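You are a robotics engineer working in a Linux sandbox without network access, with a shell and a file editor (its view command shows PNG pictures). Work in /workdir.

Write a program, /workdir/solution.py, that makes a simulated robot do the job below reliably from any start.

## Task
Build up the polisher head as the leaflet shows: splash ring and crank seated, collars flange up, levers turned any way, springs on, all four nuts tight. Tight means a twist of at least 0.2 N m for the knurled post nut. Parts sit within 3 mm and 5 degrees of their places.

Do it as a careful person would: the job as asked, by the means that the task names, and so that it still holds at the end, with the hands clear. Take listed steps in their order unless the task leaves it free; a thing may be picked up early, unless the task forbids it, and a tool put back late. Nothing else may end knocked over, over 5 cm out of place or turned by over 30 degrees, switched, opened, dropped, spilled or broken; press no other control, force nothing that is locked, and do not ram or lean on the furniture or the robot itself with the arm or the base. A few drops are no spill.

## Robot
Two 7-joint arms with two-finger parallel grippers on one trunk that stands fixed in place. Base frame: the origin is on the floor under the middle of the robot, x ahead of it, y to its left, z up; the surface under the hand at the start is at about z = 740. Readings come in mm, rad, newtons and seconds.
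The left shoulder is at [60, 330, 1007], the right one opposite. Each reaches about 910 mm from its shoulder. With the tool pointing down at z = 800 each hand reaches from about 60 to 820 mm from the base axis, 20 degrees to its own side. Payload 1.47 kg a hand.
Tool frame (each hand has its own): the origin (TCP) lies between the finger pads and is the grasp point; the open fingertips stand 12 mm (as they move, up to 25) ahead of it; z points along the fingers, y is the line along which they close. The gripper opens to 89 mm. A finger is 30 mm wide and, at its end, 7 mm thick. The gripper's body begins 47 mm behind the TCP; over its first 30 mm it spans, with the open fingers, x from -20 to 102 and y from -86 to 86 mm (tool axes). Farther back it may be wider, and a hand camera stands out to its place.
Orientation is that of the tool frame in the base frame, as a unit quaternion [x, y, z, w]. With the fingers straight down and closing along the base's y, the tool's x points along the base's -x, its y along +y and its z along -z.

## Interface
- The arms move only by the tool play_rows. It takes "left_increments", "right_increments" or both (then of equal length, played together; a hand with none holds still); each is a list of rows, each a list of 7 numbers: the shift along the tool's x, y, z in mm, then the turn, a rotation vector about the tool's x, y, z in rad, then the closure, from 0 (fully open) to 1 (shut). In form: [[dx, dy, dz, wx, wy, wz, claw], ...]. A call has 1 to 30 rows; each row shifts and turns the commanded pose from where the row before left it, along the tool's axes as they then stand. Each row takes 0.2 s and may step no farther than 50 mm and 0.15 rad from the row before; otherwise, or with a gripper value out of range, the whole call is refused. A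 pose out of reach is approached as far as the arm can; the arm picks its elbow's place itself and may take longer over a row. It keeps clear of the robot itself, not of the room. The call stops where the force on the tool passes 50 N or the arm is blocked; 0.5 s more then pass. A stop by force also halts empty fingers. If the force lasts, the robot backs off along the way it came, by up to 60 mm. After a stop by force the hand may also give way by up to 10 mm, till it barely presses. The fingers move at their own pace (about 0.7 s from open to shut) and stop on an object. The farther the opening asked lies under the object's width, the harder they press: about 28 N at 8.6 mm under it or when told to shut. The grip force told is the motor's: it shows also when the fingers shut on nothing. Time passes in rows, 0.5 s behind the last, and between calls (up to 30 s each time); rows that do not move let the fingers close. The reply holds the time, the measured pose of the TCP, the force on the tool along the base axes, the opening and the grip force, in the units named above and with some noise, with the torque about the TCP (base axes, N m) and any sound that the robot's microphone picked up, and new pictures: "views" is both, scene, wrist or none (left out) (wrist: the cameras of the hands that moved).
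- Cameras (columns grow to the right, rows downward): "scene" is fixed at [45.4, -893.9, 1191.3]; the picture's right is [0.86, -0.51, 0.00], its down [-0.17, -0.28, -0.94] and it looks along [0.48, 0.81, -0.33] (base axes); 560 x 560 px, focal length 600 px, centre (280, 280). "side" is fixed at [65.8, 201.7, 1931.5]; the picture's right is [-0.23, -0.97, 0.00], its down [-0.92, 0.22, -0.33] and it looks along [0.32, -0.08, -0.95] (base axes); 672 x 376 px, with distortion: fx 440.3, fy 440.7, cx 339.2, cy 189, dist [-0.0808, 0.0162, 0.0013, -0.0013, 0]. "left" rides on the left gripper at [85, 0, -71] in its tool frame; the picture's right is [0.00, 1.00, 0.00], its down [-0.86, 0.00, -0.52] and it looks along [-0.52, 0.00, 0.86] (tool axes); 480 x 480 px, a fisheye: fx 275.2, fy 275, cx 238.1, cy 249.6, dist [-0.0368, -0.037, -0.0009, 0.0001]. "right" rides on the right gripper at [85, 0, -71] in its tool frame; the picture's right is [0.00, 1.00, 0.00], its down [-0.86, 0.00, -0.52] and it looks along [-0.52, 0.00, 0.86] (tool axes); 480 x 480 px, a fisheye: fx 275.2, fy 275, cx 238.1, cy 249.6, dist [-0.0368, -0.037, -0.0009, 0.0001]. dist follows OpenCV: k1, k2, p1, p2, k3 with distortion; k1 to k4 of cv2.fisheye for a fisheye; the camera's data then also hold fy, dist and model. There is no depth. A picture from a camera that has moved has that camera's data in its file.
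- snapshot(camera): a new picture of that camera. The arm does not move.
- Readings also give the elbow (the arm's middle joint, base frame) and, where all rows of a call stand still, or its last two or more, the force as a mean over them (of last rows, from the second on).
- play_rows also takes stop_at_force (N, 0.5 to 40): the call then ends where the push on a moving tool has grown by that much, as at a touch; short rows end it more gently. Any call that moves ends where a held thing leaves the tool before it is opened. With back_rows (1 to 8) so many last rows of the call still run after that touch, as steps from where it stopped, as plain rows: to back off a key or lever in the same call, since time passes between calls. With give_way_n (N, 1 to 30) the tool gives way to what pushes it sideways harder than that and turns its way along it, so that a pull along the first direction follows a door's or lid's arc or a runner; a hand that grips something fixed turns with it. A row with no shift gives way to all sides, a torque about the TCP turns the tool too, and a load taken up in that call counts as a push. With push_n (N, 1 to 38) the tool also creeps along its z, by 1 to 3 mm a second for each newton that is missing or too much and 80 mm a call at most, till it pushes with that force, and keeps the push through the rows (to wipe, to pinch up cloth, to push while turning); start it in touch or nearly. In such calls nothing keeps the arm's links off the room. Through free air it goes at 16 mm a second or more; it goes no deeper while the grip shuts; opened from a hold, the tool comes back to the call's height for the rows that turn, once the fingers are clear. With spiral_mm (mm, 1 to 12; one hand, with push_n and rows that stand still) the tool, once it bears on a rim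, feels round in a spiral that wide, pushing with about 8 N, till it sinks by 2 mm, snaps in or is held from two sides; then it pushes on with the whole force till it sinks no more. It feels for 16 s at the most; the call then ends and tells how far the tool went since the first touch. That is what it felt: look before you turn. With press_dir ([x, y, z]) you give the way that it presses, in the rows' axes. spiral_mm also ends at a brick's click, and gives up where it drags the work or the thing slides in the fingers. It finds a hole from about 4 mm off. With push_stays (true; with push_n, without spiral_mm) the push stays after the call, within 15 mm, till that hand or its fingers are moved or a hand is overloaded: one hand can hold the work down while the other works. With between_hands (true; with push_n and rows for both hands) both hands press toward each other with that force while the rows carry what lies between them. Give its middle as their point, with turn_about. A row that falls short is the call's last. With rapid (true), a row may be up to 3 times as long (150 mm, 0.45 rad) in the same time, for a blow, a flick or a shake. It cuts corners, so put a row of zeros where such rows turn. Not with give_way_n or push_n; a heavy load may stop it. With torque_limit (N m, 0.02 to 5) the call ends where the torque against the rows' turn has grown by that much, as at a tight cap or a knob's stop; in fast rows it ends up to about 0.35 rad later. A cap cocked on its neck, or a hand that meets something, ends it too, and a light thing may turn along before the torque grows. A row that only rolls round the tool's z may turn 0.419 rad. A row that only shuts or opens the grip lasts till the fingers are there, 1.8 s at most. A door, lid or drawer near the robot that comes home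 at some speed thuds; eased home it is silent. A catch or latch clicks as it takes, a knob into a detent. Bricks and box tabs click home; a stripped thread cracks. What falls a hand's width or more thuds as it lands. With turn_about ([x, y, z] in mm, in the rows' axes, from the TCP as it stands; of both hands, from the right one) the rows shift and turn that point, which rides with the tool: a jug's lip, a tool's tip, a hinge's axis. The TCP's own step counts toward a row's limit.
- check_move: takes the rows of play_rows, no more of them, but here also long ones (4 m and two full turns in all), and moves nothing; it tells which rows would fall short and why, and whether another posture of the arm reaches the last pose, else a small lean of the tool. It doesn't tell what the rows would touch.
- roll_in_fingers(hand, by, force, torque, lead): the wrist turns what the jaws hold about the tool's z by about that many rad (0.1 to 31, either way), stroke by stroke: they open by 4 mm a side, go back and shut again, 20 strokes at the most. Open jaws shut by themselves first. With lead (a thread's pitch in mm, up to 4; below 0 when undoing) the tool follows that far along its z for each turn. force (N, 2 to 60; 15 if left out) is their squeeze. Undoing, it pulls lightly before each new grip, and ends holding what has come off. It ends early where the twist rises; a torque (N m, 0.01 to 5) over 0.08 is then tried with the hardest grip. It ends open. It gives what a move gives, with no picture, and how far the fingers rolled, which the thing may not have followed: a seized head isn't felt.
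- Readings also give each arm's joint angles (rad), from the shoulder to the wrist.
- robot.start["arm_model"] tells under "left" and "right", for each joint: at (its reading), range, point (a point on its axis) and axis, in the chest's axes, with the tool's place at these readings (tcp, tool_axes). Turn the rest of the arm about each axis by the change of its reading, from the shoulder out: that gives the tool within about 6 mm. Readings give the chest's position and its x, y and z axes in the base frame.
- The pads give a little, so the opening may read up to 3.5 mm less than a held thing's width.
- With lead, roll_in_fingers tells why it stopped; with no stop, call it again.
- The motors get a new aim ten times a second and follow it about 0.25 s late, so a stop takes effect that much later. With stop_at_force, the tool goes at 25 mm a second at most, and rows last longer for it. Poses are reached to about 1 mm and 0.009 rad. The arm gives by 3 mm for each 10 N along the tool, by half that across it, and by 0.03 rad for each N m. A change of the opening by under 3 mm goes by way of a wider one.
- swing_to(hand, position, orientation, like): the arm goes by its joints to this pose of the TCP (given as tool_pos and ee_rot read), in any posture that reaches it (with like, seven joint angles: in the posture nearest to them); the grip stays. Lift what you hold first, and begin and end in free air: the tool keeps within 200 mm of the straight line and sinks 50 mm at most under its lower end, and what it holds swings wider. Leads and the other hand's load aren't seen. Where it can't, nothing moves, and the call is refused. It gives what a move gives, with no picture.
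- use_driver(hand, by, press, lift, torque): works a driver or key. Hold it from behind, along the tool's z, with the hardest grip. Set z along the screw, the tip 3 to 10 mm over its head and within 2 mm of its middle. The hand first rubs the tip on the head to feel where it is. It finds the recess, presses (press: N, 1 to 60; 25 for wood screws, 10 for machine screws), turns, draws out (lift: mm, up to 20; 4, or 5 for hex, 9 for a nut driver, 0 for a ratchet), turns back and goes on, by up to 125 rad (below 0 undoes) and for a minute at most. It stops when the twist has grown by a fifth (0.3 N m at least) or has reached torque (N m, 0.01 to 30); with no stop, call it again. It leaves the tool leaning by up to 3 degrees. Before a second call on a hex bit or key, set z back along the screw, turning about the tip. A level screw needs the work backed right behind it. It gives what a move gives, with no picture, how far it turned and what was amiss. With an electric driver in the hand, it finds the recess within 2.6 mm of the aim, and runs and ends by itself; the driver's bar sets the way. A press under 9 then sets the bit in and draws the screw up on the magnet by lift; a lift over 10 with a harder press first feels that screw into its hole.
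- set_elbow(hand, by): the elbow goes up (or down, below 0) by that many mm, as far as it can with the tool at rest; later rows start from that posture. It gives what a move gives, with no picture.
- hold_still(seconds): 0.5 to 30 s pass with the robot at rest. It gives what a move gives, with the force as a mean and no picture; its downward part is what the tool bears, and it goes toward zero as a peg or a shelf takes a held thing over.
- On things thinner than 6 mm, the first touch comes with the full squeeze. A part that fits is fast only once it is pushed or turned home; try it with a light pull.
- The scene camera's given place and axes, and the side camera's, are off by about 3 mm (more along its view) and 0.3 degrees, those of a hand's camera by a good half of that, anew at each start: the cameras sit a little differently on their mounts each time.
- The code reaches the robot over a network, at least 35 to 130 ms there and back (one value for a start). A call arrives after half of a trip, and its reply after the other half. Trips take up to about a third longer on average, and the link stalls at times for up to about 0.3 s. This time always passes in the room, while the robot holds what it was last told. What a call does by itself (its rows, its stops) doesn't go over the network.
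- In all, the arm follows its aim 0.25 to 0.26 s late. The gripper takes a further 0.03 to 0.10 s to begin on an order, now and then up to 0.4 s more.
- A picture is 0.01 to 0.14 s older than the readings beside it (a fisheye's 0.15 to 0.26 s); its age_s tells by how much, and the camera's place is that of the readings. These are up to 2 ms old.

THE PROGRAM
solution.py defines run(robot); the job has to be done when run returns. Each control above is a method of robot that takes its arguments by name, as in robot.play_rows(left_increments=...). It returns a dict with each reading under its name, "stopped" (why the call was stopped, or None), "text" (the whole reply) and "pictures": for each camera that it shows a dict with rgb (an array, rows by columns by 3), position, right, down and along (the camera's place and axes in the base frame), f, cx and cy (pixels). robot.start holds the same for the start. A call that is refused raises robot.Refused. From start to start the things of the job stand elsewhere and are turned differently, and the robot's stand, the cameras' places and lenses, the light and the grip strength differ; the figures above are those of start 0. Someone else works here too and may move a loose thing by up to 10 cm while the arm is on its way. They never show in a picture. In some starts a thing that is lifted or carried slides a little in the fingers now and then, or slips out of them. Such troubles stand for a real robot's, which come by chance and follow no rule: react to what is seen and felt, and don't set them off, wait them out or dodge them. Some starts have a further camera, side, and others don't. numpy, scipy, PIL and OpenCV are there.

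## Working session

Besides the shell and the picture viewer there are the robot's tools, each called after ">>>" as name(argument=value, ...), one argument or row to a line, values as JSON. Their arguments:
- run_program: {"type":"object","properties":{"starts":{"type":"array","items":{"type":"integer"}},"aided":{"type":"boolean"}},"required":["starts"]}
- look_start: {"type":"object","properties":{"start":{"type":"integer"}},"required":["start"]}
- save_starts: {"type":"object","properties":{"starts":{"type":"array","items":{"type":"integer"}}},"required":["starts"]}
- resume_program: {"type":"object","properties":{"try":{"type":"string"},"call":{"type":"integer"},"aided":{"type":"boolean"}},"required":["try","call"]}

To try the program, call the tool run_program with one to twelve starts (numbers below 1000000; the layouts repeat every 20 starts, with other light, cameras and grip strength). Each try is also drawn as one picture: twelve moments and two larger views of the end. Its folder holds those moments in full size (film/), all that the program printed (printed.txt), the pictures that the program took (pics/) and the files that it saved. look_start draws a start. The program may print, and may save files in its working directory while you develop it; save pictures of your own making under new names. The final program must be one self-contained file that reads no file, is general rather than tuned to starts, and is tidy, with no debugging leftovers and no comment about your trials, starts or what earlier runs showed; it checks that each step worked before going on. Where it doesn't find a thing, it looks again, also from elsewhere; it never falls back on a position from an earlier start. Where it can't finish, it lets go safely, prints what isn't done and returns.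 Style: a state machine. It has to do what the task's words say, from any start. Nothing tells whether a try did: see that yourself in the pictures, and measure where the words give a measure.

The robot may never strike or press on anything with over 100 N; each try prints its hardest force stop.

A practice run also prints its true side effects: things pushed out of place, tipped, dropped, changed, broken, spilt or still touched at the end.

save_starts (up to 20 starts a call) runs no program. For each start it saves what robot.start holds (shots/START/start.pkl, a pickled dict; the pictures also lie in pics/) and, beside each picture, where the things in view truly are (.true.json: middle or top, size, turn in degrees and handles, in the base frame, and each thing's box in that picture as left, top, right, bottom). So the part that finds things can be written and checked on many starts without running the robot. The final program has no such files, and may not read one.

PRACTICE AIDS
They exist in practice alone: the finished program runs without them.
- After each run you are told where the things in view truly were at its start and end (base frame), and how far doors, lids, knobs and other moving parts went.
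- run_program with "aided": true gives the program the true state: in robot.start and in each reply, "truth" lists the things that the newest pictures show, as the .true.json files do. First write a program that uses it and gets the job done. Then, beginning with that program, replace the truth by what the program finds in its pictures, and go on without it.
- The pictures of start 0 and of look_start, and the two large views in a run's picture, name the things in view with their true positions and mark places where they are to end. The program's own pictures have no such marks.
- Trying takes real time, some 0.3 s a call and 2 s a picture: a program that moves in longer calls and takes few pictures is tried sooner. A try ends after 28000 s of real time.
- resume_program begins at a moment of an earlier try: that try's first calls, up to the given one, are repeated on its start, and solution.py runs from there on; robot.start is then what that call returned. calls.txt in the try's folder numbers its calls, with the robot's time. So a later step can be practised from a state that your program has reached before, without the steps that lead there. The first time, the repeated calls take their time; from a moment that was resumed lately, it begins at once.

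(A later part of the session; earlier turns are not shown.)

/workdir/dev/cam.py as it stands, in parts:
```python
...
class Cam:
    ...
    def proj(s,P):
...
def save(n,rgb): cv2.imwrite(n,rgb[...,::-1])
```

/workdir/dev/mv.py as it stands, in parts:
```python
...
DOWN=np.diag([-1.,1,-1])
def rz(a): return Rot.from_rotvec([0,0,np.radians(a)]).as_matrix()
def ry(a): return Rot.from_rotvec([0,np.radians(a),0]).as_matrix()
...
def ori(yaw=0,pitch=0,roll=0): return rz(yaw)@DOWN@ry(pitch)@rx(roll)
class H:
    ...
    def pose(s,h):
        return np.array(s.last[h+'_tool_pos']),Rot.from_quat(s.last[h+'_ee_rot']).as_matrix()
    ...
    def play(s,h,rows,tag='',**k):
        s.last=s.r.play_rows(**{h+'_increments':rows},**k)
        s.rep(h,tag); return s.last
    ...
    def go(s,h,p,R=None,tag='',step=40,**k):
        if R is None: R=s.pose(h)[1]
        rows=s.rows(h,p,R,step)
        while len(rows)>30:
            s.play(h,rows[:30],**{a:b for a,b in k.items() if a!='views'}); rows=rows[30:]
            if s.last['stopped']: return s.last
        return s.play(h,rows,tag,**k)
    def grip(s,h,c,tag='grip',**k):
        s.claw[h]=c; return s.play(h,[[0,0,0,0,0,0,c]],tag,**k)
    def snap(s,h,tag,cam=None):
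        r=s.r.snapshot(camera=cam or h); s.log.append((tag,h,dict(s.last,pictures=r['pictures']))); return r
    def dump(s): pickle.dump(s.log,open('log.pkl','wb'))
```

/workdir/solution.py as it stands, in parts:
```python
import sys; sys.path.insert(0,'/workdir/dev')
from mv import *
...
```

>>> run_program(
  starts=[0],
  aided=true,
)

```text
start 0: the program ran to its end; ended at 69 s after 44 calls; force stops 0; side effects: none; picture: runs/004_start0/film.png
truly, at the start (base frame, mm): splash ring middle [459.0, 384.0, 748.0], turned 77.0 degrees; orbit crank middle [526.0, 575.0, 753.0], turned 32.0 degrees; post collar middle [287.0, 389.0, 755.0], turned -12.0 degrees; loose clamp lever middle [699.0, -215.0, 751.0], turned 150.0 degrees; pressure spring middle [324.0, 149.0, 749.0], turned 165.0 degrees; post collar middle [305.0, 206.0, 755.0], turned -178.0 degrees; loose clamp lever middle [304.0, -58.0, 751.0], turned -82.0 degrees; pressure spring middle [287.0, 58.0, 749.0], turned -119.0 degrees; post collar middle [299.0, 453.0, 755.0], turned 6.0 degrees; loose clamp lever middle [394.0, -275.0, 751.0], turned -95.0 degrees; pressure spring middle [623.0, -148.0, 749.0], turned 5.0 degrees; post collar middle [297.0, 295.0, 755.0], turned -155.0 degrees; loose clamp lever middle [584.0, -432.0, 751.0], turned -35.0 degrees; pressure spring middle [446.0, -139.0, 749.0], turned 173.0 degrees; knurled post nut middle [366.0, -127.0, 748.0], turned 147.0 degrees; knurled post nut middle [484.0, -344.0, 748.0], turned -100.0 degrees
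truly, at the end (base frame, mm): splash ring middle [459.0, 384.0, 748.0], turned 77.0 degrees; orbit crank middle [526.0, 575.0, 753.0], turned 32.0 degrees; post collar middle [287.0, 389.0, 755.0], turned -12.0 degrees; loose clamp lever middle [699.0, -215.0, 751.0], turned 150.0 degrees; pressure spring middle [324.0, 149.0, 749.0], turned 165.0 degrees; post collar middle [305.0, 206.0, 755.0], turned -178.0 degrees; loose clamp lever middle [304.0, -58.0, 751.0], turned -82.0 degrees; pressure spring middle [287.0, 58.0, 749.0], turned -119.0 degrees; post collar middle [299.0, 453.0, 755.0], turned 6.0 degrees; loose clamp lever middle [394.0, -275.0, 751.0], turned -95.0 degrees; pressure spring middle [623.0, -148.0, 749.0], turned 5.0 degrees; post collar middle [297.0, 295.0, 755.0], turned -155.0 degrees; loose clamp lever middle [584.0, -432.0, 751.0], turned -35.0 degrees; pressure spring middle [446.0, -139.0, 749.0], turned 173.0 degrees; knurled post nut middle [366.0, -127.0, 748.0], turned 147.0 degrees; knurled post nut middle [484.0, -344.0, 748.0], turned -100.0 degrees
d; no clear posture reaches the last pose from here; it does with the tool turned by [-0.122, -0.506, 0.0] rad about the base axes)', 'truth': [{'name': 'splash ring', 'centre': [459.0, 384.0, 748.0], 'size': [180.0, 180.0, 16.0], 'yaw': 77.0, 'tilt': 0, 'foot_top_z': [740.0, 756.0]}, {'name': 'orbit crank', 'centre': [526.0, 575.0, 753.0], 'size': [56.0, 56.0, 27.0], 'yaw': 32.0, 'tilt': 0, 'foot_top_z': [740.0, 767.0]}, {'name': 'post collar', 'centre': [287.0, 389.0, 755.0], 'size': [33.0, 31.0, 30.0], 'yaw': -12.0, 'tilt': 0, 'foot_top_z': [740.0, 770.0]}, {'name': 'loose clamp lever', 'centre': [699.0, -215.0, 751.0], 'size': [86.0, 30.0, 24.0], 'yaw': 150.0, 'tilt': 13, 'foot_top_z':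 [729.0, 772.0]}, {'name': 'pressure spring', 'centre': [324.0, 149.0, 749.0], 'size': [21.0, 20.0, 18.0], 'yaw': 165.0, 'tilt': 0, 'foot_top_z': [740.0, 758.0]}, {'name': 'post collar', 'centre': [305.0, 206.0, 755.0], 'size': [33.0, 31.0, 30.0], 'yaw': -178.0, 'tilt': 0, 'foot_top_z': [740.0, 770.0]}, {'name': 'loose clamp lever', 'centre': [304.0, -58.0, 751.0], 'size': [86.0, 30.0, 24.0], 'yaw': -82.0, 'tilt': 13, 'foot_top_z': [729.0, 772.0]}, {'name': 'pressure spring', 'centre': [287.0, 58.0, 749.0], 'size': [21.0, 20.0, 18.0], 'yaw': -119.0, 'tilt': 0, 'foot_top_z': [740.0, 758.0]}, {'name': 'post collar', 'centre': [299.0, 453.0, 755.0], 'size': [33.0, 31.0, 30.0], 'yaw': 6.0, 'tilt': 0, 'foot_top_z': [740.0, 770.0]}, {'name': 'loose clamp lever', 'centre': [394.0, -275.0, 751.0], 'size': [86.0, 30.0, 24.0], 'yaw': -95.0, 'tilt': 13, 'foot_top_z': [729.0, 772.0]}, {'name': 'pressure spring', 'centre': [623.0, -148.0, 749.0], 'size': [21.0, 20.0, 18.0], 'yaw': 5.0, 'tilt': 0, 'foot_top_z': [740.0, 758.0]}, {'name': 'post collar', 'centre': [297.0, 295.0, 755.0], 'size': [33.0, 31.0, 30.0], 'yaw': -155.0, 'tilt': 0, 'foot_top_z': [740.0, 770.0]}, {'name': 'loose clamp lever', 'centre': [584.0, -432.0, 751.0], 'size': [86.0, 30.0, 24.0], 'yaw': -35.0, 'tilt': 13, 'foot_top_z': [729.0, 772.0]}, {'name': 'pressure spring', 'centre': [446.0, -139.0, 749.0], 'size': [21.0, 20.0, 18.0], 'yaw': 173.0, 'tilt': 0, 'foot_top_z': [740.0, 758.0]}, {'name': 'knurled post nut', 'centre': [366.0, -127.0, 748.0], 'size': [27.0, 27.0, 16.0], 'yaw': 147.0, 'tilt': 0, 'foot_top_z': [740.0, 756.0]}, {'name': 'knurled post nut', 'centre': [484.0, -344.0, 748.0], 'size': [27.0, 27.0, 16.0], 'yaw': -100.0, 'tilt': 0, 'foot_top_z': [740.0, 756.0]}], 'pictures': {}}
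real 100.0443639755249
```

```bash
cd /workdir; grep -v "^left_\|^right_\|^chest" runs/004_start0/printed.txt | cut -c1-330; cat > /tmp/d.py <<'E'
import sys;sys.path.insert(0,'/workdir/dev')
from cam import *
log=pickle.load(open('runs/004_start0/log.pkl','rb'))
P={t:Cam(l['pictures'][h]) for t,h,l in log if l.get('pictures')}
def mont(names,fn,crop=None,f=1,cols=3):
    ims=[]
    for n in names:
        im=P[n].rgb.copy()
        if crop: im=im[crop[1]:crop[3],crop[0]:crop[2]]
        im=cv2.resize(im,None,fx=f,fy=f,interpolation=cv2.INTER_CUBIC)
        cv2.putText(im,n,(5,25),0,0.8,(255,255,0),2); ims.append(im)
    while len(ims)%cols: ims.append(ims[0]*0)
    save(fn,np.vstack([np.hstack(ims[i:i+cols]) for i in range(0,len(ims),cols)]))
mont(['lever2','lever3','nut','collar','crank','stub'],'view/a.png',(115,115,365,365),2)
mont(['plate','plate2','post','ring','half','shut'],'view/b.png')
mont(['leaf2','leaf3'],'view/c.png',None,1.6,2)
E
python3 /tmp/d.py
```

```text
r0 t 2.0 right [400.5, -280.3, 950.8] [0.0, 1.0, 0.001, 0.001] F [0.0, 0.7, 0.0] T [-0.01, -0.03, -0.03] gap 88.6 0.0 None
clock: 2.0
right joints allow a turn about the tool's z of: [6.283, -0.175]
taken dict_keys(['stopped', 'text', 'taken', 'truth', 'pictures'])
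r0c t 2.8 right [399.8, -279.5, 949.7] [0.0, 1.0, 0.0, 0.0] F [0.5, -0.5, 0.0] T [0.02, 0.0, -0.04] gap 88.6 0.1 None
lever t 4.2 right [391.8, -273.9, 821.1] [0.0, 1.0, 0.0, -0.001] F [0.2, 0.3, -0.2] T [-0.01, 0.0, 0.01] gap 88.6 0.0 None
lever2 t 4.9 right [395.6, -276.6, 794.3] [0.001, 1.0, 0.0, -0.001] F [0.2, -0.6, -0.7] T [0.04, -0.05, -0.03] gap 88.6 0.0 None
lever3 t 7.9 right [394.6, -274.9, 794.5] [0.706, 0.708, -0.001, 0.0] F [0.2, -0.3, 0.0] T [0.03, 0.03, -0.02] gap 88.6 0.1 None
lever4 t 10.8 right [393.2, -275.6, 794.0] [-0.002, 1.0, 0.002, 0.002] F [0.3, 0.8, -0.9] T [0.0, -0.01, -0.05] gap 88.6 0.1 None
nut t 12.2 right [366.2, -150.1, 794.9] [0.0, 1.0, -0.004, 0.0] F [-0.5, -0.4, -0.1] T [0.03, 0.02, 0.04] gap 88.6 0.0 None
away t 14.2 right [399.1, -280.8, 1001.0] [0.003, 1.0, 0.002, -0.001] F [0.8, -0.3, 0.0] T [0.02, 0.01, 0.0] gap 88.6 0.0 None
leaf t 16.5 left [599.3, 70.7, 947.4] [0.0, 0.977, 0.003, 0.214] F [0.1, 0.2, 0.3] T [0.02, 0.03, -0.02] gap 88.7 0.1 None
leaf2 t 17.8 left [681.3, 69.5, 952.0] [-0.002, 0.976, 0.0, 0.219] F [-0.2, -0.5, 0.4] T [-0.01, -0.01, -0.03] gap 88.7 0.0 None
leaf3 t 19.7 left [680.0, -10.0, 902.6] [0.0, 0.976, -0.001, 0.217] F [0.5, 0.2, 0.0] T [0.01, -0.01, 0.0] gap 88.7 0.1 None
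leaf4 t 22.0 left [679.9, 159.0, 978.2] [0.0, 0.976, -0.001, 0.217] F [-0.1, 0.2, -0.1] T [0.0, 0.01, 0.0] gap 88.7 0.1 None
plate t 24.4 left [519.3, 71.4, 998.5] [0.002, 1.0, -0.002, 0.0] F [-0.3, 0.3, -0.2] T [0.03, 0.0, -0.01] gap 88.7 0.1 None
plate2 t 25.5 left [470.9, 69.3, 901.4] [0.001, 1.0, 0.0, -0.002] F [0.2, 0.1, -0.3] T [-0.02, 0.0, 0.01] gap 88.7 0.1 None
stub t 26.5 left [500.2, 70.4, 846.5] [-0.002, 1.0, 0.002, -0.001] F [-1.0, 0.2, 0.7] T [0.04, 0.01, 0.01] gap 88.7 0.1 None
 t 27.4 left [499.7, 70.3, 901.0] [0.001, 1.0, -0.002, 0.004] F [-1.3, 0.2, -0.8] T [0.03, 0.03, 0.01] gap 88.7 0.0 None
post t 28.8 left [378.2, 165.7, 899.6] [0.001, 1.0, 0.0, 0.004] F [-0.2, 0.0, 0.4] T [0.02, -0.02, -0.01] gap 88.7 0.2 None
post2 t 31.7 left [377.2, 165.0, 883.8] [0.709, -0.705, -0.006, 0.004] F [-0.6, -0.4, -0.6] T [0.02, -0.03, 0.0] gap 88.7 0.0 None
 t 34.7 left [298.5, 294.9, 900.3] [0.004, 1.0, -0.002, 0.0] F [-0.4, 0.2, -0.2] T [0.02, 0.0, 0.01] gap 88.7 0.1 None
collar t 35.8 left [296.6, 294.3, 795.6] [-0.003, 1.0, 0.002, 0.001] F [-0.2, 0.8, 0.2] T [-0.02, 0.0, -0.01] gap 88.7 0.0 None
ring t 38.1 left [457.9, 383.6, 828.7] [-0.001, 1.0, 0.0, 0.0] F [0.0, 0.1, -0.1] T [-0.02, 0.01, -0.02] gap 88.7 0.2 None
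crank t 39.9 left [524.6, 575.5, 797.0] [0.003, 1.0, -0.003, -0.003] F [-0.1, 0.5, 0.2] T [0.02, -0.04, -0.02] gap 88.7 0.1 None
 t 41.2 left [403.0, 540.5, 792.9] [-0.001, 1.0, 0.003, 0.005] F [0.2, 0.3, 0.7] T [0.01, -0.02, -0.01] gap 88.7 0.1 None
half t 42.4 left [402.8, 540.5, 792.8] [-0.001, 1.0, 0.002, 0.004] F [-0.6, -0.6, 0.0] T [-0.02, 0.0, 0.0] gap 44.6 0.1 None
shut t 43.5 left [402.8, 540.6, 792.8] [-0.001, 1.0, 0.002, 0.004] F [-0.5, -0.5, 0.7] T [0.04, 0.05, 0.0] gap 0.0 22.6 None
table t 45.7 left [402.0, 539.9, 764.4] [-0.001, 1.0, 0.004, 0.0] F [-0.1, 0.1, 0.8] T [0.04, 0.0, 0.01] gap 0.0 22.5 stopped in row 8 (left hand): the force on the tool changed by as much as was asked; the commanded pose now lies on the row's line, as far along as the tool got
clock: 45.7
left joints allow a turn about the tool's z of: [0.175, -6.283]
stopped in row 8 (left hand): the force on the tool changed by as much as was asked; the commanded pose now lies on the row's line, as far along as the tool got
still t 46.8 left [402.0, 539.9, 764.4] [-0.001, 1.0, 0.004, 0.001] F [0.1, -0.3, -0.4] T [-0.01, 0.02, -0.03] gap 0.0 21.8 None
up20 t 48.3 left [401.4, 539.9, 784.6] [-0.001, 1.0, 0.004, 0.001] F [0.2, 0.3, 0.6] T [0.0, 0.02, -0.01] gap 0.0 22.1 None
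 t 49.5 left [399.4, 541.3, 898.6] [-0.001, 1.0, -0.001, 0.001] F [-0.4, 0.3, 0.1] T [-0.03, -0.04, 0.01] gap 0.0 22.6 None
 t 52.0 left [472.3, 154.7, 902.4] [-0.002, 1.0, 0.0, -0.002] F [0.4, 0.3, -0.3] T [-0.04, 0.02, 0.01] gap 0.0 22.4 None
 t 53.1 left [470.9, 153.7, 829.8] [0.003, 1.0, 0.0, -0.001] F [0.2, -1.0, -1.3] T [-0.01, 0.02, -0.04] gap 0.0 22.3 None
platetop t 55.3 left [470.1, 155.9, 810.4] [0.003, 1.0, -0.001, -0.001] F [0.0, 0.1, 1.1] T [0.01, 0.04, 0.03] gap 0.0 22.7 stopped in row 8 (left hand): the force on the tool changed by as much as was asked; the commanded pose now lies on the row's line, as far along as the tool got
 t 56.1 left [471.2, 154.3, 829.5] [-0.001, 1.0, -0.003, 0.004] F [-0.3, 0.5, -0.2] T [0.01, -0.01, 0.03] gap 0.0 22.5 None
 t 57.0 left [471.8, 102.8, 831.0] [-0.001, 1.0, 0.004, -0.002] F [0.9, -0.1, 0.9] T [-0.02, 0.01, 0.01] gap 0.0 22.7 None
bosstop t 59.0 left [471.2, 101.4, 816.4] [-0.001, 1.0, 0.003, -0.001] F [0.2, -0.1, 0.8] T [0.0, -0.05, -0.02] gap 0.0 22.4 stopped in row 7 (left hand): the force on the tool changed by as much as was asked; the commanded pose now lies on the row's line, as far along as the tool got
 t 59.7 left [469.3, 103.5, 845.1] [-0.001, 1.0, -0.003, 0.001] F [0.9, 0.7, -0.1] T [-0.03, -0.01, -0.02] gap 0.0 22.3 None
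 t 60.6 left [471.4, 67.8, 845.5] [0.004, 1.0, 0.002, -0.002] F [-0.2, 0.5, -0.4] T [0.0, -0.04, -0.03] gap 0.0 22.4 None
stubtop t 62.8 left [472.4, 68.7, 825.8] [0.003, 1.0, 0.002, -0.002] F [0.1, 0.8, 1.4] T [0.02, -0.01, 0.01] gap 0.0 23.0 stopped in row 8 (left hand): the force on the tool changed by as much as was asked; the commanded pose now lies on the row's line, as far along as the tool got
 t 64.0 left [472.2, 68.5, 910.7] [-0.002, 1.0, 0.0, 0.003] F [-0.5, 0.7, 0.4] T [-0.01, 0.01, -0.03] gap 0.0 22.1 None
 t 65.3 left [376.8, 164.9, 911.7] [-0.001, 1.0, -0.004, 0.001] F [-1.1, -1.4, 0.3] T [-0.03, 0.02, -0.03] gap 0.0 22.4 None
posttop t 67.5 left [377.5, 165.4, 891.3] [-0.002, 1.0, -0.003, -0.001] F [0.6, 1.2, 0.2] T [0.03, 0.01, -0.04] gap 0.0 22.7 stopped in row 8 (left hand): the force on the tool changed by as much as was asked; the commanded pose now lies on the row's line, as far along as the tool got
 t 68.5 left [376.6, 166.2, 949.2] [0.003, 1.0, 0.003, -0.002] F [1.1, 0.5, -0.1] T [0.03, 0.01, 0.0] gap 0.0 22.8 None
{'stopped': None, 'text': 'left hand would fall short: row 2 (row 2: joint 1 at its end (1 is at the shoulder); short by 210.0 mm and 0.0 rad; no clear posture reaches the last pose from here; it does with the tool turned by [-0.122, -0.506, 0.0] rad about the base axes)', 'left hand would fall short': 'row 2 (row 2: joint 1 at 
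real 100.0443639755249
```

View /workdir/view/a.png

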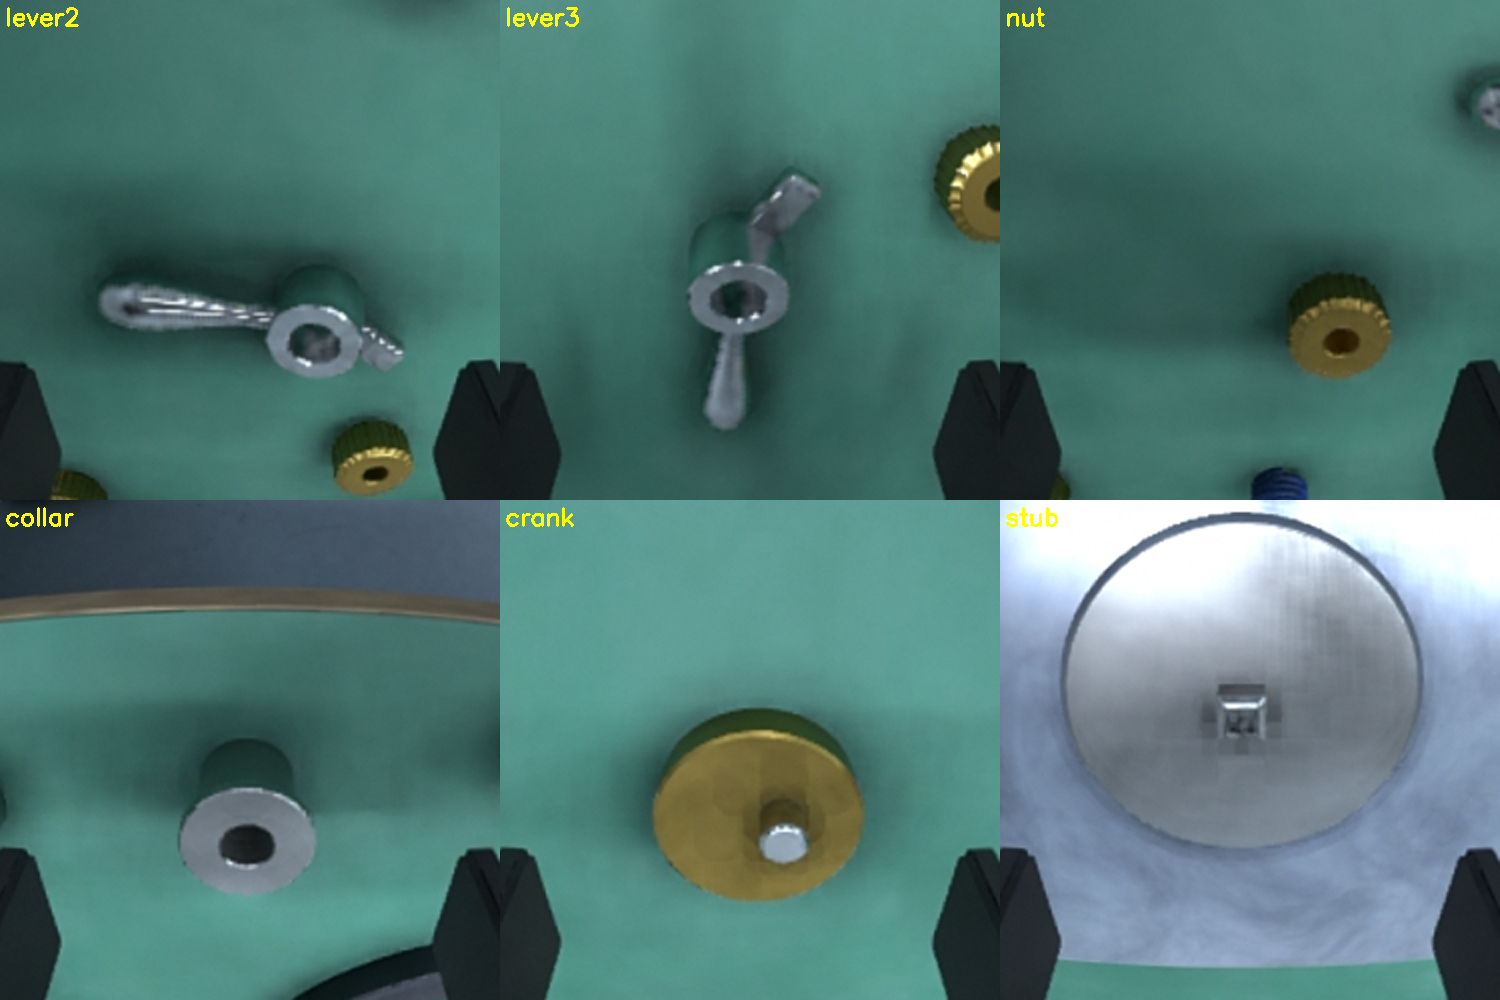

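View /workdir/view/b.png

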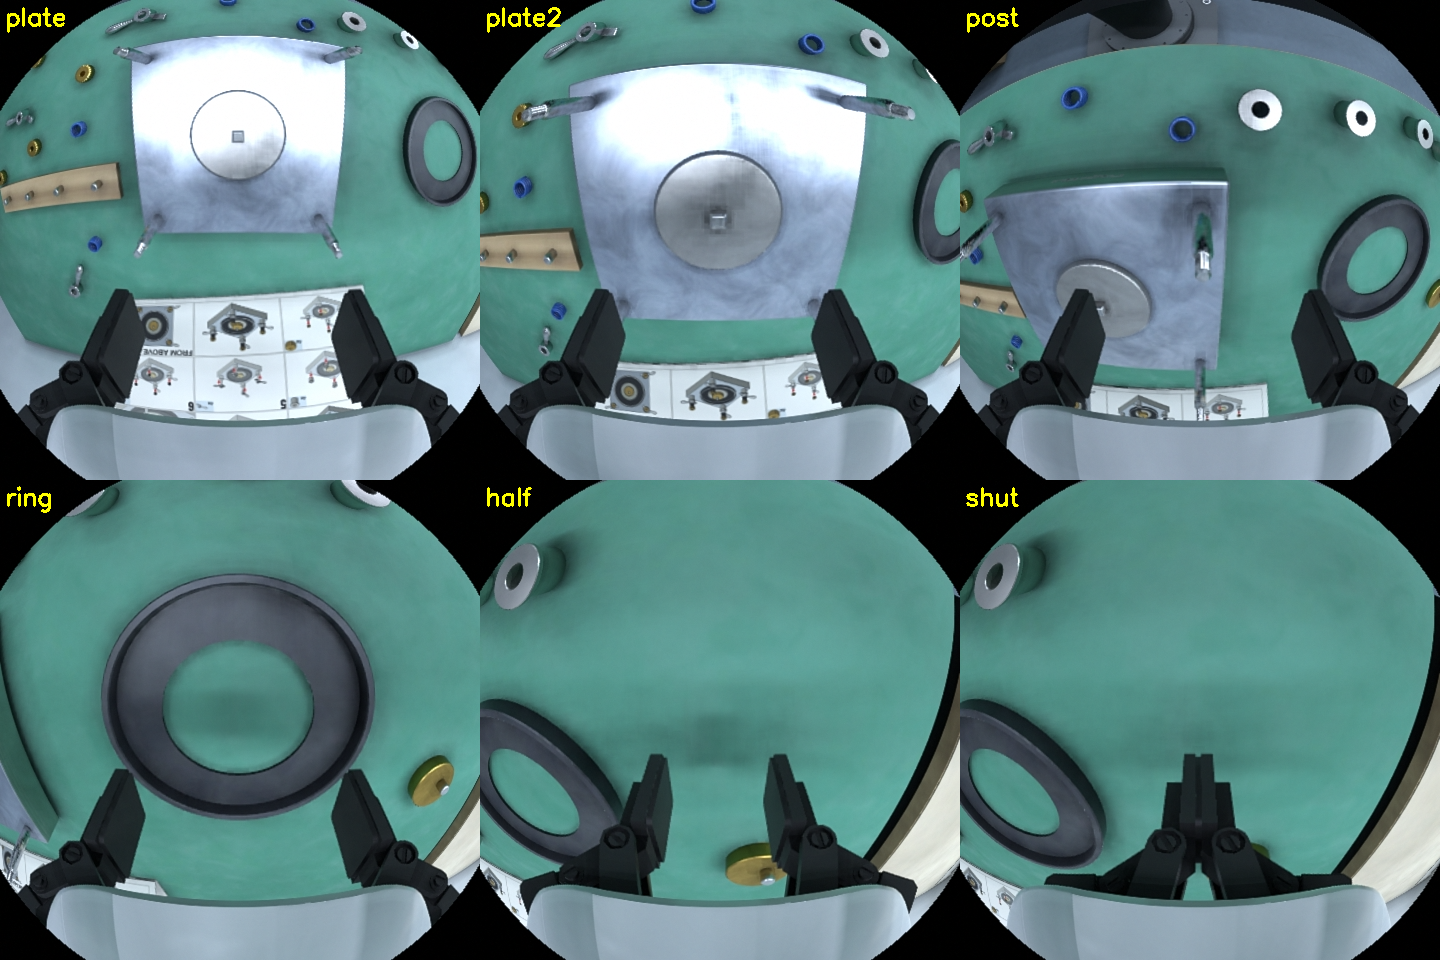

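View /workdir/view/c.png

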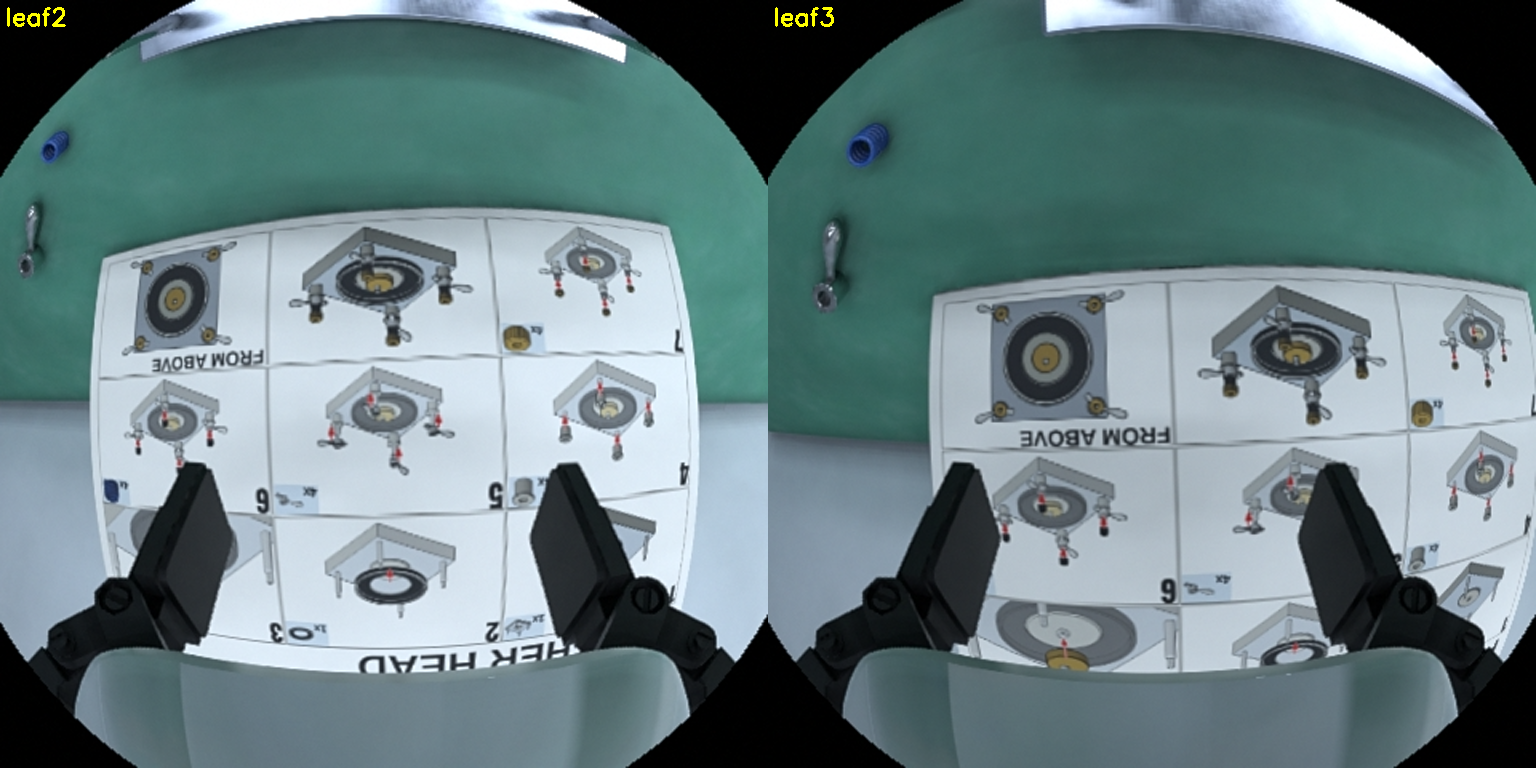

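```bash
cd /workdir
cat > solution.py <<'E'
import sys; sys.path.insert(0,'/workdir/dev')
from mv import *
def run(robot):
    h=H(robot); t0=time.time()
    try:
        h.go('left',[340,300,900],ori(20),'a')
        for i in range(3): h.play('left',[[0,0,0,0,0,0,0]]*2,'still')
        for i in range(3): h.go('left',[340,300,900],ori(20),'corr')
        for i in range(4): h.play('left',[[0,0,10,0,0,0,0]],'down10')
        for i in range(4): h.play('left',[[0.3,0,0,0,0,0,0]],'x.3')
        for i in range(4): h.play('left',[[-0.3,0,0,0,0,0,0]],'x-.3')
        for i in range(4): h.play('left',[[0,0.3,0,0,0,0,0]],'y.3')
        for i in range(4): h.play('left',[[0,-0.3,0,0,0,0,0]],'y-.3')
        for i in range(4): h.play('left',[[0,0,-10,0,0,0,0]],'up10')
        for k,(y,z) in enumerate([(20,800),(110,800),(200,800),(290,800),(290,900),(200,930),(110,900),(20,930)]):
            h.go('left',[300,330,z],ori(y),'calL%d'%k,views='wrist')
        for k,(y,z) in enumerate([(-20,800),(-110,800),(-200,800),(-290,800),(-290,900),(-200,930),(-110,900),(-20,930)]):
            h.go('right',[420,-230,z],ori(y),'calR%d'%k,views='wrist')
        # look at the right gripper with the left camera
        h.go('right',[450,-90,1000],ori(-90),'')
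        h.go('left',[450,250,1050],ori(90),'')
        h.go('left',[450,170,1020],ori(90,0),'')
        h.go('left',[450,170,1020],rz(90)@DOWN@ry(55),'g_a',views='wrist')
        h.go('right',[450,-90,1000],ori(-180),'')
        h.snap('left','g_b')
        h.go('right',[450,-90,1000],ori(-270),'')
        h.snap('left','g_c')
        h.grip('right',0.55);h.snap('left','g_d')
        h.grip('right',0.9);h.snap('left','g_e')
    finally:
        h.dump(); print('real',time.time()-t0)
E
python3 - <<'E'
import sys; sys.path.insert(0,'/workdir/dev')
from mv import *
print(rz(90)@DOWN@ry(55)); print(ori(0,-25))
E
```

```text
[[-1.27359553e-16 -1.00000000e+00 -1.81888292e-16]
 [-5.73576436e-01  2.22044605e-16 -8.19152044e-01]
 [ 8.19152044e-01  0.00000000e+00 -5.73576436e-01]]
[[-0.90630779  0.          0.42261826]
 [ 0.          1.          0.        ]
 [-0.42261826  0.         -0.90630779]]
```

```bash
cd /workdir; python3 - <<'E'
s=open('solution.py').read()
a=s.index("        h.go('left',[450,250,1050]"); b=s.index("        h.go('right',[450,-90,1000],ori(-180)")
s=s[:a]+"""        h.go('left',[450,300,1050],ori(140),'')
        h.go('left',[450,250,1050],ori(270),'')
        h.go('left',[450,110,1100],ori(270,-55),'g_a',views='wrist')
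"""+s[b:]
open('solution.py','w').write(s)
E
```

```text
(no output)
```

>>> run_program(
  starts=[0],
)

```text
start 0: the program ran to its end; ended at 88 s after 59 calls; force stops 0; side effects: none; picture: runs/005_start0/film.png
truly, at the start (base frame, mm): splash ring middle [459.0, 384.0, 748.0], turned 77.0 degrees; orbit crank middle [526.0, 575.0, 753.0], turned 32.0 degrees; post collar middle [287.0, 389.0, 755.0], turned -12.0 degrees; loose clamp lever middle [699.0, -215.0, 751.0], turned 150.0 degrees; pressure spring middle [324.0, 149.0, 749.0], turned 165.0 degrees; post collar middle [305.0, 206.0, 755.0], turned -178.0 degrees; loose clamp lever middle [304.0, -58.0, 751.0], turned -82.0 degrees; pressure spring middle [287.0, 58.0, 749.0], turned -119.0 degrees; post collar middle [299.0, 453.0, 755.0], turned 6.0 degrees; loose clamp lever middle [394.0, -275.0, 751.0], turned -95.0 degrees; pressure spring middle [623.0, -148.0, 749.0], turned 5.0 degrees; post collar middle [297.0, 295.0, 755.0], turned -155.0 degrees; loose clamp lever middle [584.0, -432.0, 751.0], turned -35.0 degrees; pressure spring middle [446.0, -139.0, 749.0], turned 173.0 degrees; knurled post nut middle [366.0, -127.0, 748.0], turned 147.0 degrees; knurled post nut middle [484.0, -344.0, 748.0], turned -100.0 degrees
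truly, at the end (base frame, mm): splash ring middle [459.0, 384.0, 748.0], turned 77.0 degrees; orbit crank middle [526.0, 575.0, 753.0], turned 32.0 degrees; post collar middle [287.0, 389.0, 755.0], turned -12.0 degrees; loose clamp lever middle [699.0, -215.0, 751.0], turned 150.0 degrees; pressure spring middle [324.0, 149.0, 749.0], turned 165.0 degrees; post collar middle [305.0, 206.0, 755.0], turned -178.0 degrees; loose clamp lever middle [304.0, -58.0, 751.0], turned -82.0 degrees; pressure spring middle [287.0, 58.0, 749.0], turned -119.0 degrees; post collar middle [299.0, 453.0, 755.0], turned 6.0 degrees; loose clamp lever middle [394.0, -275.0, 751.0], turned -95.0 degrees; pressure spring middle [623.0, -148.0, 749.0], turned 5.0 degrees; post collar middle [297.0, 295.0, 755.0], turned -155.0 degrees; loose clamp lever middle [584.0, -432.0, 751.0], turned -35.0 degrees; pressure spring middle [446.0, -139.0, 749.0], turned 173.0 degrees; knurled post nut middle [366.0, -127.0, 748.0], turned 147.0 degrees; knurled post nut middle [484.0, -344.0, 748.0], turned -100.0 degrees
, -0.7, 0.9] T [-0.01, -0.03, -0.01] gap 88.7 0.1 None
calL5 t 38.8 left [301.2, 328.2, 929.6] [0.985, 0.174, 0.002, 0.001] F [-0.3, -0.1, 0.1] T [0.01, -0.02, -0.01] gap 88.7 0.0 None
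calL6 t 41.8 left [299.9, 330.2, 900.0] [0.819, -0.574, -0.001, 0.003] F [-0.3, -0.4, 0.0] T [0.0, -0.02, 0.01] gap 88.7 0.1 None
calL7 t 44.8 left [299.3, 329.8, 930.4] [-0.171, 0.985, 0.001, 0.001] F [1.0, 0.6, -0.5] T [0.01, 0.02, -0.04] gap 88.7 0.2 None
calR0 t 47.1 right [420.4, -230.7, 800.4] [0.173, 0.985, 0.0, -0.001] F [0.4, 0.4, 0.0] T [-0.02, 0.03, -0.01] gap 88.6 0.1 None
calR1 t 50.1 right [419.6, -228.8, 800.1] [0.82, 0.573, 0.0, -0.001] F [0.0, 0.8, -0.4] T [-0.01, 0.01, 0.02] gap 88.6 0.0 None
calR2 t 53.0 right [420.5, -230.0, 800.4] [0.985, -0.174, 0.0, 0.002] F [-0.3, 0.5, -0.3] T [0.03, 0.0, 0.05] gap 88.6 0.0 None
calR3 t 56.0 right [419.8, -230.8, 800.0] [-0.574, 0.819, -0.002, 0.0] F [-0.1, -0.1, 0.5] T [0.0, -0.01, -0.01] gap 88.6 0.1 None
calR4 t 57.1 right [419.0, -230.1, 901.1] [-0.574, 0.819, 0.001, 0.003] F [-0.3, 0.5, -0.8] T [-0.01, 0.03, 0.01] gap 88.6 0.0 None
calR5 t 60.1 right [421.4, -230.4, 929.1] [0.985, -0.174, -0.001, 0.0] F [0.0, 0.6, -0.7] T [0.01, -0.04, 0.02] gap 88.6 0.0 None
calR6 t 63.1 right [420.0, -230.4, 900.3] [0.82, 0.573, -0.003, 0.002] F [0.2, -1.0, -1.4] T [0.01, -0.03, 0.02] gap 88.6 0.1 None
calR7 t 66.0 right [419.5, -229.8, 930.2] [0.17, 0.985, 0.003, 0.0] F [-1.0, 0.3, -0.1] T [0.0, 0.0, -0.02] gap 88.6 0.1 None
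 t 69.1 right [452.0, -91.5, 999.5] [0.709, 0.705, 0.002, 0.002] F [0.1, -0.2, 0.4] T [-0.02, -0.01, 0.03] gap 88.6 0.0 None
 t 72.8 left [450.9, 300.3, 1049.2] [0.94, -0.341, -0.001, -0.001] F [0.5, 0.1, 0.7] T [0.05, -0.02, -0.01] gap 88.7 0.1 None
 t 76.8 left [449.4, 249.6, 1051.9] [0.706, 0.708, -0.001, -0.001] F [0.1, 0.5, -0.5] T [0.0, 0.01, -0.04] gap 88.7 0.2 None
g_a t 78.7 left [449.9, 111.3, 1099.2] [0.627, 0.626, -0.328, 0.329] F [0.1, 0.2, -0.1] T [0.01, 0.01, 0.0] gap 88.7 0.0 None
 t 82.4 right [448.0, -88.4, 1001.8] [1.0, 0.002, -0.001, -0.001] F [0.5, 0.5, 0.2] T [-0.01, 0.02, 0.02] gap 88.6 0.1 None
 t 85.4 right [449.3, -90.3, 999.1] [-0.707, 0.708, 0.0, 0.0] F [0.6, -0.4, 0.5] T [0.0, -0.01, 0.0] gap 88.6 0.0 None
grip t 86.6 right [449.2, -89.9, 999.1] [-0.707, 0.708, 0.0, 0.0] F [0.2, -0.4, -0.2] T [-0.02, 0.0, -0.01] gap 40.6 0.0 None
grip t 87.8 right [449.2, -89.9, 999.1] [-0.707, 0.708, 0.0, 0.0] F [0.4, -0.1, -0.1] T [-0.01, -0.02, -0.03] gap 8.3 0.0 None
real 132.8474416732788
```

```bash
cd /workdir; head -32 runs/005_start0/printed.txt | cut -d' ' -f1,5-11; cat > dev/ld.py <<'E'
from cam import *
import glob
def load(n):
    d=glob.glob(f'/workdir/runs/{n:03d}_*')[0]
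    log=pickle.load(open(d+'/log.pkl','rb'))
    P={}
    for t,h,l in log:
        for k,v in l.get('pictures',{}).items():
            c=Cam(v); c.l=l; c.h=k; P[t if k==h else t+'_'+k]=c
    return P
def mont(P,names,fn,crop=None,f=1,cols=3):
    ims=[]
    for n in names:
        im=P[n].rgb.copy()
        if crop: im=im[crop[1]:crop[3],crop[0]:crop[2]]
        im=cv2.resize(im,None,fx=f,fy=f,interpolation=cv2.INTER_CUBIC)
        cv2.putText(im,n,(5,25),0,0.8,(255,255,0),2); ims.append(im)
    while len(ims)%cols: ims.append(ims[0]*0)
    save(fn,np.vstack([np.hstack(ims[i:i+cols]) for i in range(0,len(ims),cols)]))
E
cd dev; python3 -c "
from ld import *
P=load(5)
mont(P,['g_a','g_b','g_c','g_d','g_e','calR5'],'../view/a.png')
"
```

```text
a [340.7, 299.7, 899.1] [-0.172, 0.985, -0.002, 0.0]
still [340.3, 299.8, 899.8] [-0.172, 0.985, -0.002, -0.001]
still [340.3, 299.8, 899.7] [-0.172, 0.985, -0.002, -0.001]
still [340.3, 299.8, 899.7] [-0.172, 0.985, -0.002, -0.001]
corr [340.2, 299.8, 899.7] [-0.177, 0.984, 0.002, 0.002]
corr [340.3, 300.9, 901.1] [-0.172, 0.985, -0.002, 0.0]
corr [338.9, 299.7, 899.6] [-0.173, 0.985, 0.001, -0.004]
down10 [339.3, 298.9, 889.6] [-0.173, 0.985, 0.001, -0.004]
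down10 [338.6, 299.1, 880.0] [-0.172, 0.985, 0.001, -0.004]
down10 [338.7, 299.4, 869.7] [-0.173, 0.985, 0.001, -0.004]
down10 [338.6, 299.6, 859.3] [-0.173, 0.985, 0.002, -0.004]
x.3 [338.7, 299.3, 859.6] [-0.173, 0.985, 0.001, -0.004]
x.3 [338.8, 299.3, 859.6] [-0.173, 0.985, 0.001, -0.004]
x.3 [338.0, 298.6, 859.5] [-0.173, 0.985, 0.001, -0.004]
x.3 [338.0, 298.7, 859.5] [-0.173, 0.985, 0.001, -0.004]
x-.3 [338.0, 298.7, 859.5] [-0.173, 0.985, 0.001, -0.004]
x-.3 [338.7, 299.5, 859.6] [-0.173, 0.985, 0.001, -0.004]
x-.3 [338.6, 299.4, 859.6] [-0.173, 0.985, 0.001, -0.004]
x-.3 [338.7, 299.4, 859.6] [-0.173, 0.985, 0.001, -0.004]
y.3 [338.6, 299.4, 859.6] [-0.173, 0.985, 0.001, -0.004]
y.3 [338.7, 299.4, 859.6] [-0.173, 0.985, 0.001, -0.004]
y.3 [337.9, 300.0, 859.7] [-0.173, 0.985, 0.001, -0.004]
y.3 [338.4, 300.5, 859.6] [-0.173, 0.985, 0.001, -0.004]
y-.3 [338.4, 300.4, 859.6] [-0.173, 0.985, 0.001, -0.004]
y-.3 [338.4, 300.4, 859.6] [-0.173, 0.985, 0.001, -0.004]
y-.3 [338.4, 299.9, 859.4] [-0.173, 0.985, 0.001, -0.004]
y-.3 [338.2, 299.8, 859.4] [-0.173, 0.985, 0.001, -0.004]
up10 [338.0, 299.2, 870.3] [-0.173, 0.985, 0.0, -0.003]
up10 [337.8, 299.2, 879.5] [-0.173, 0.985, 0.001, -0.003]
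up10 [339.1, 299.4, 890.3] [-0.173, 0.985, 0.0, -0.003]
up10 [338.5, 299.4, 899.4] [-0.173, 0.985, 0.001, -0.004]
calL0 [297.9, 329.8, 801.2] [-0.173, 0.985, 0.002, 0.001]
```

View /workdir/view/a.png

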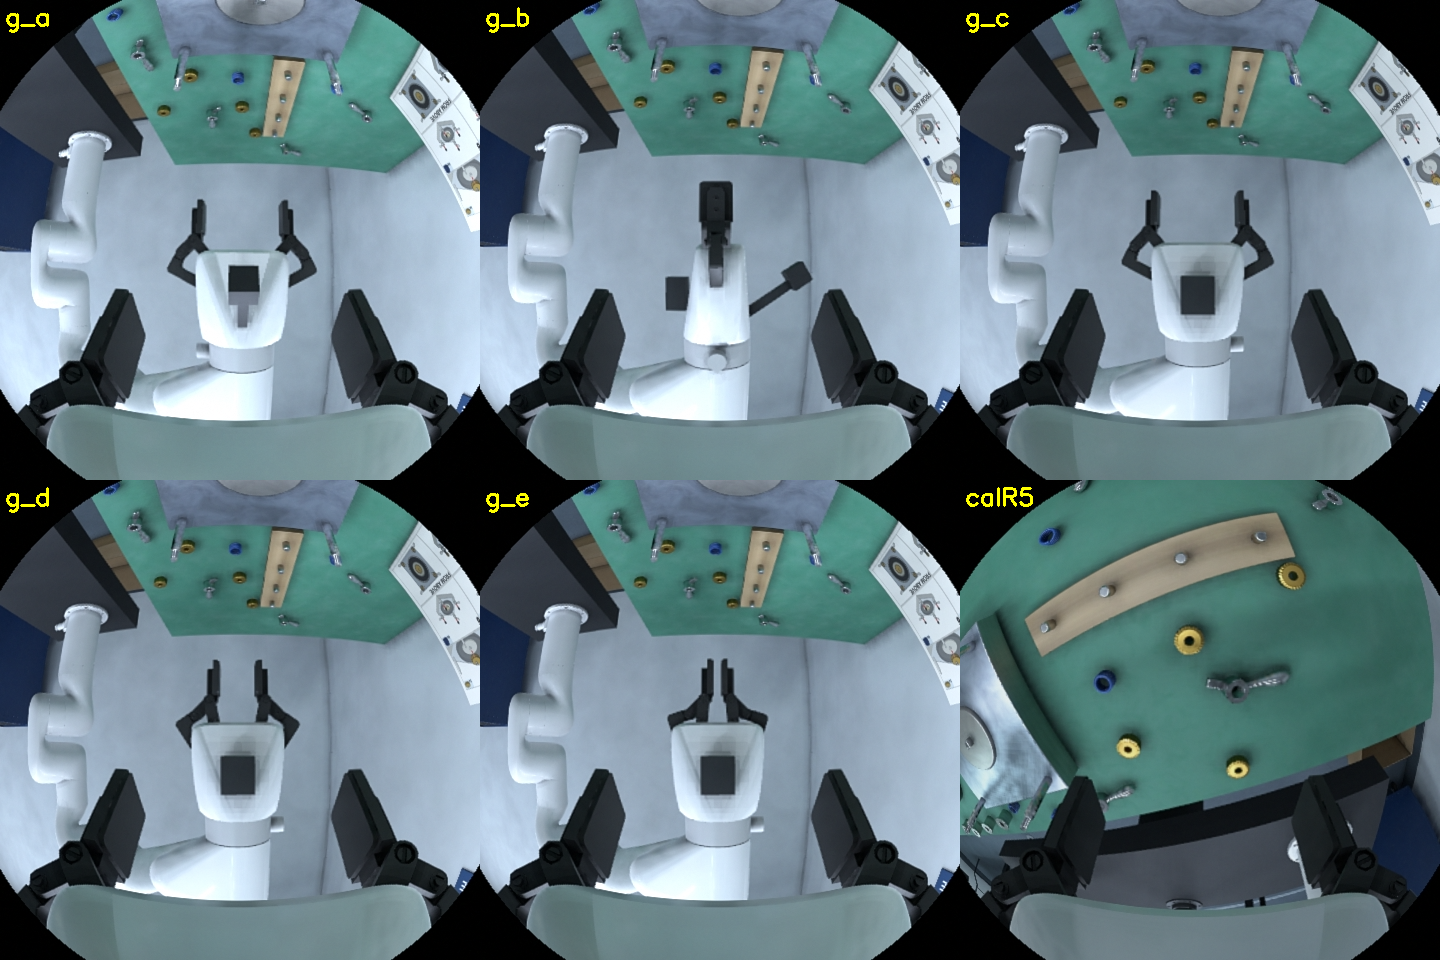

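```bash
cd /workdir/dev; python3 -c "
from ld import *
from mv import *
log=pickle.load(open('../runs/005_start0/log.pkl','rb'))
for t,h,l in log[:27]: print(t,l['left_joint angles'])
P=load(5)
ims=[]
for n,ax in [('g_b',0),('g_c',1),('g_d',1),('g_e',1)]:
    c=P[n];l=c.l;p=np.array(l['right_tool_pos']);R=Rot.from_quat(l['right_ee_rot']).as_matrix()
    a=np.arange(-110,120,1/1.6);z=np.arange(-220,40,1/1.6)
    Z,A=np.meshgrid(z,a,indexing='ij')
    X=p+A[...,None]*R[:,ax]+Z[...,None]*R[:,2]
    uv=c.proj(X).astype(np.float32);im=cv2.remap(c.rgb,uv[...,0],uv[...,1],cv2.INTER_CUBIC)
    im=(255*(im/255.)**0.6).astype(np.uint8)
    for v in range(-100,120,20):
        x=int((v+110)*1.6);im[::3,x]=(255,0,0);cv2.putText(im,str(v),(x-10,10),0,0.3,(0,0,200),1)
    for v in range(-200,40,20):
        y=int((v+220)*1.6);im[y,::3]=(255,0,0);cv2.putText(im,str(v),(0,y),0,0.35,(0,0,200),1)
    ims.append(im)
save('../view/a.png',cv2.resize(np.vstack([np.hstack(ims[:2]),np.hstack(ims[2:])]),None,fx=1.5,fy=1.5))
"
```

```text
a [1.19, -1.052, -0.974, 2.704, -0.833, 1.325, -1.976]
still [1.19, -1.054, -0.972, 2.702, -0.829, 1.328, -1.977]
still [1.19, -1.054, -0.972, 2.702, -0.829, 1.328, -1.977]
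still [1.19, -1.054, -0.972, 2.702, -0.829, 1.328, -1.977]
corr [1.189, -1.049, -0.967, 2.705, -0.833, 1.326, -1.963]
corr [1.187, -1.056, -0.969, 2.7, -0.827, 1.332, -1.981]
corr [1.192, -1.049, -0.97, 2.702, -0.824, 1.333, -1.976]
down10 [1.194, -1.035, -0.998, 2.716, -0.845, 1.302, -1.97]
down10 [1.199, -1.038, -1.03, 2.731, -0.876, 1.283, -1.962]
down10 [1.201, -1.023, -1.061, 2.745, -0.901, 1.251, -1.958]
down10 [1.204, -1.007, -1.096, 2.759, -0.927, 1.218, -1.955]
x.3 [1.204, -1.009, -1.094, 2.759, -0.927, 1.218, -1.953]
x.3 [1.204, -1.009, -1.094, 2.759, -0.927, 1.218, -1.953]
x.3 [1.206, -1.007, -1.093, 2.761, -0.925, 1.216, -1.951]
x.3 [1.206, -1.007, -1.093, 2.761, -0.927, 1.216, -1.951]
x-.3 [1.206, -1.007, -1.093, 2.761, -0.927, 1.216, -1.951]
x-.3 [1.204, -1.007, -1.094, 2.759, -0.927, 1.218, -1.953]
x-.3 [1.204, -1.007, -1.094, 2.759, -0.927, 1.218, -1.953]
x-.3 [1.204, -1.007, -1.094, 2.759, -0.927, 1.218, -1.953]
y.3 [1.204, -1.007, -1.094, 2.759, -0.927, 1.218, -1.953]
y.3 [1.204, -1.007, -1.094, 2.759, -0.927, 1.218, -1.953]
y.3 [1.199, -1.011, -1.093, 2.763, -0.927, 1.22, -1.955]
y.3 [1.199, -1.011, -1.094, 2.761, -0.929, 1.22, -1.957]
y-.3 [1.199, -1.011, -1.094, 2.761, -0.929, 1.22, -1.957]
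y-.3 [1.199, -1.011, -1.094, 2.761, -0.929, 1.22, -1.957]
y-.3 [1.203, -1.007, -1.094, 2.761, -0.927, 1.218, -1.955]
y-.3 [1.203, -1.009, -1.094, 2.761, -0.927, 1.218, -1.955]
```

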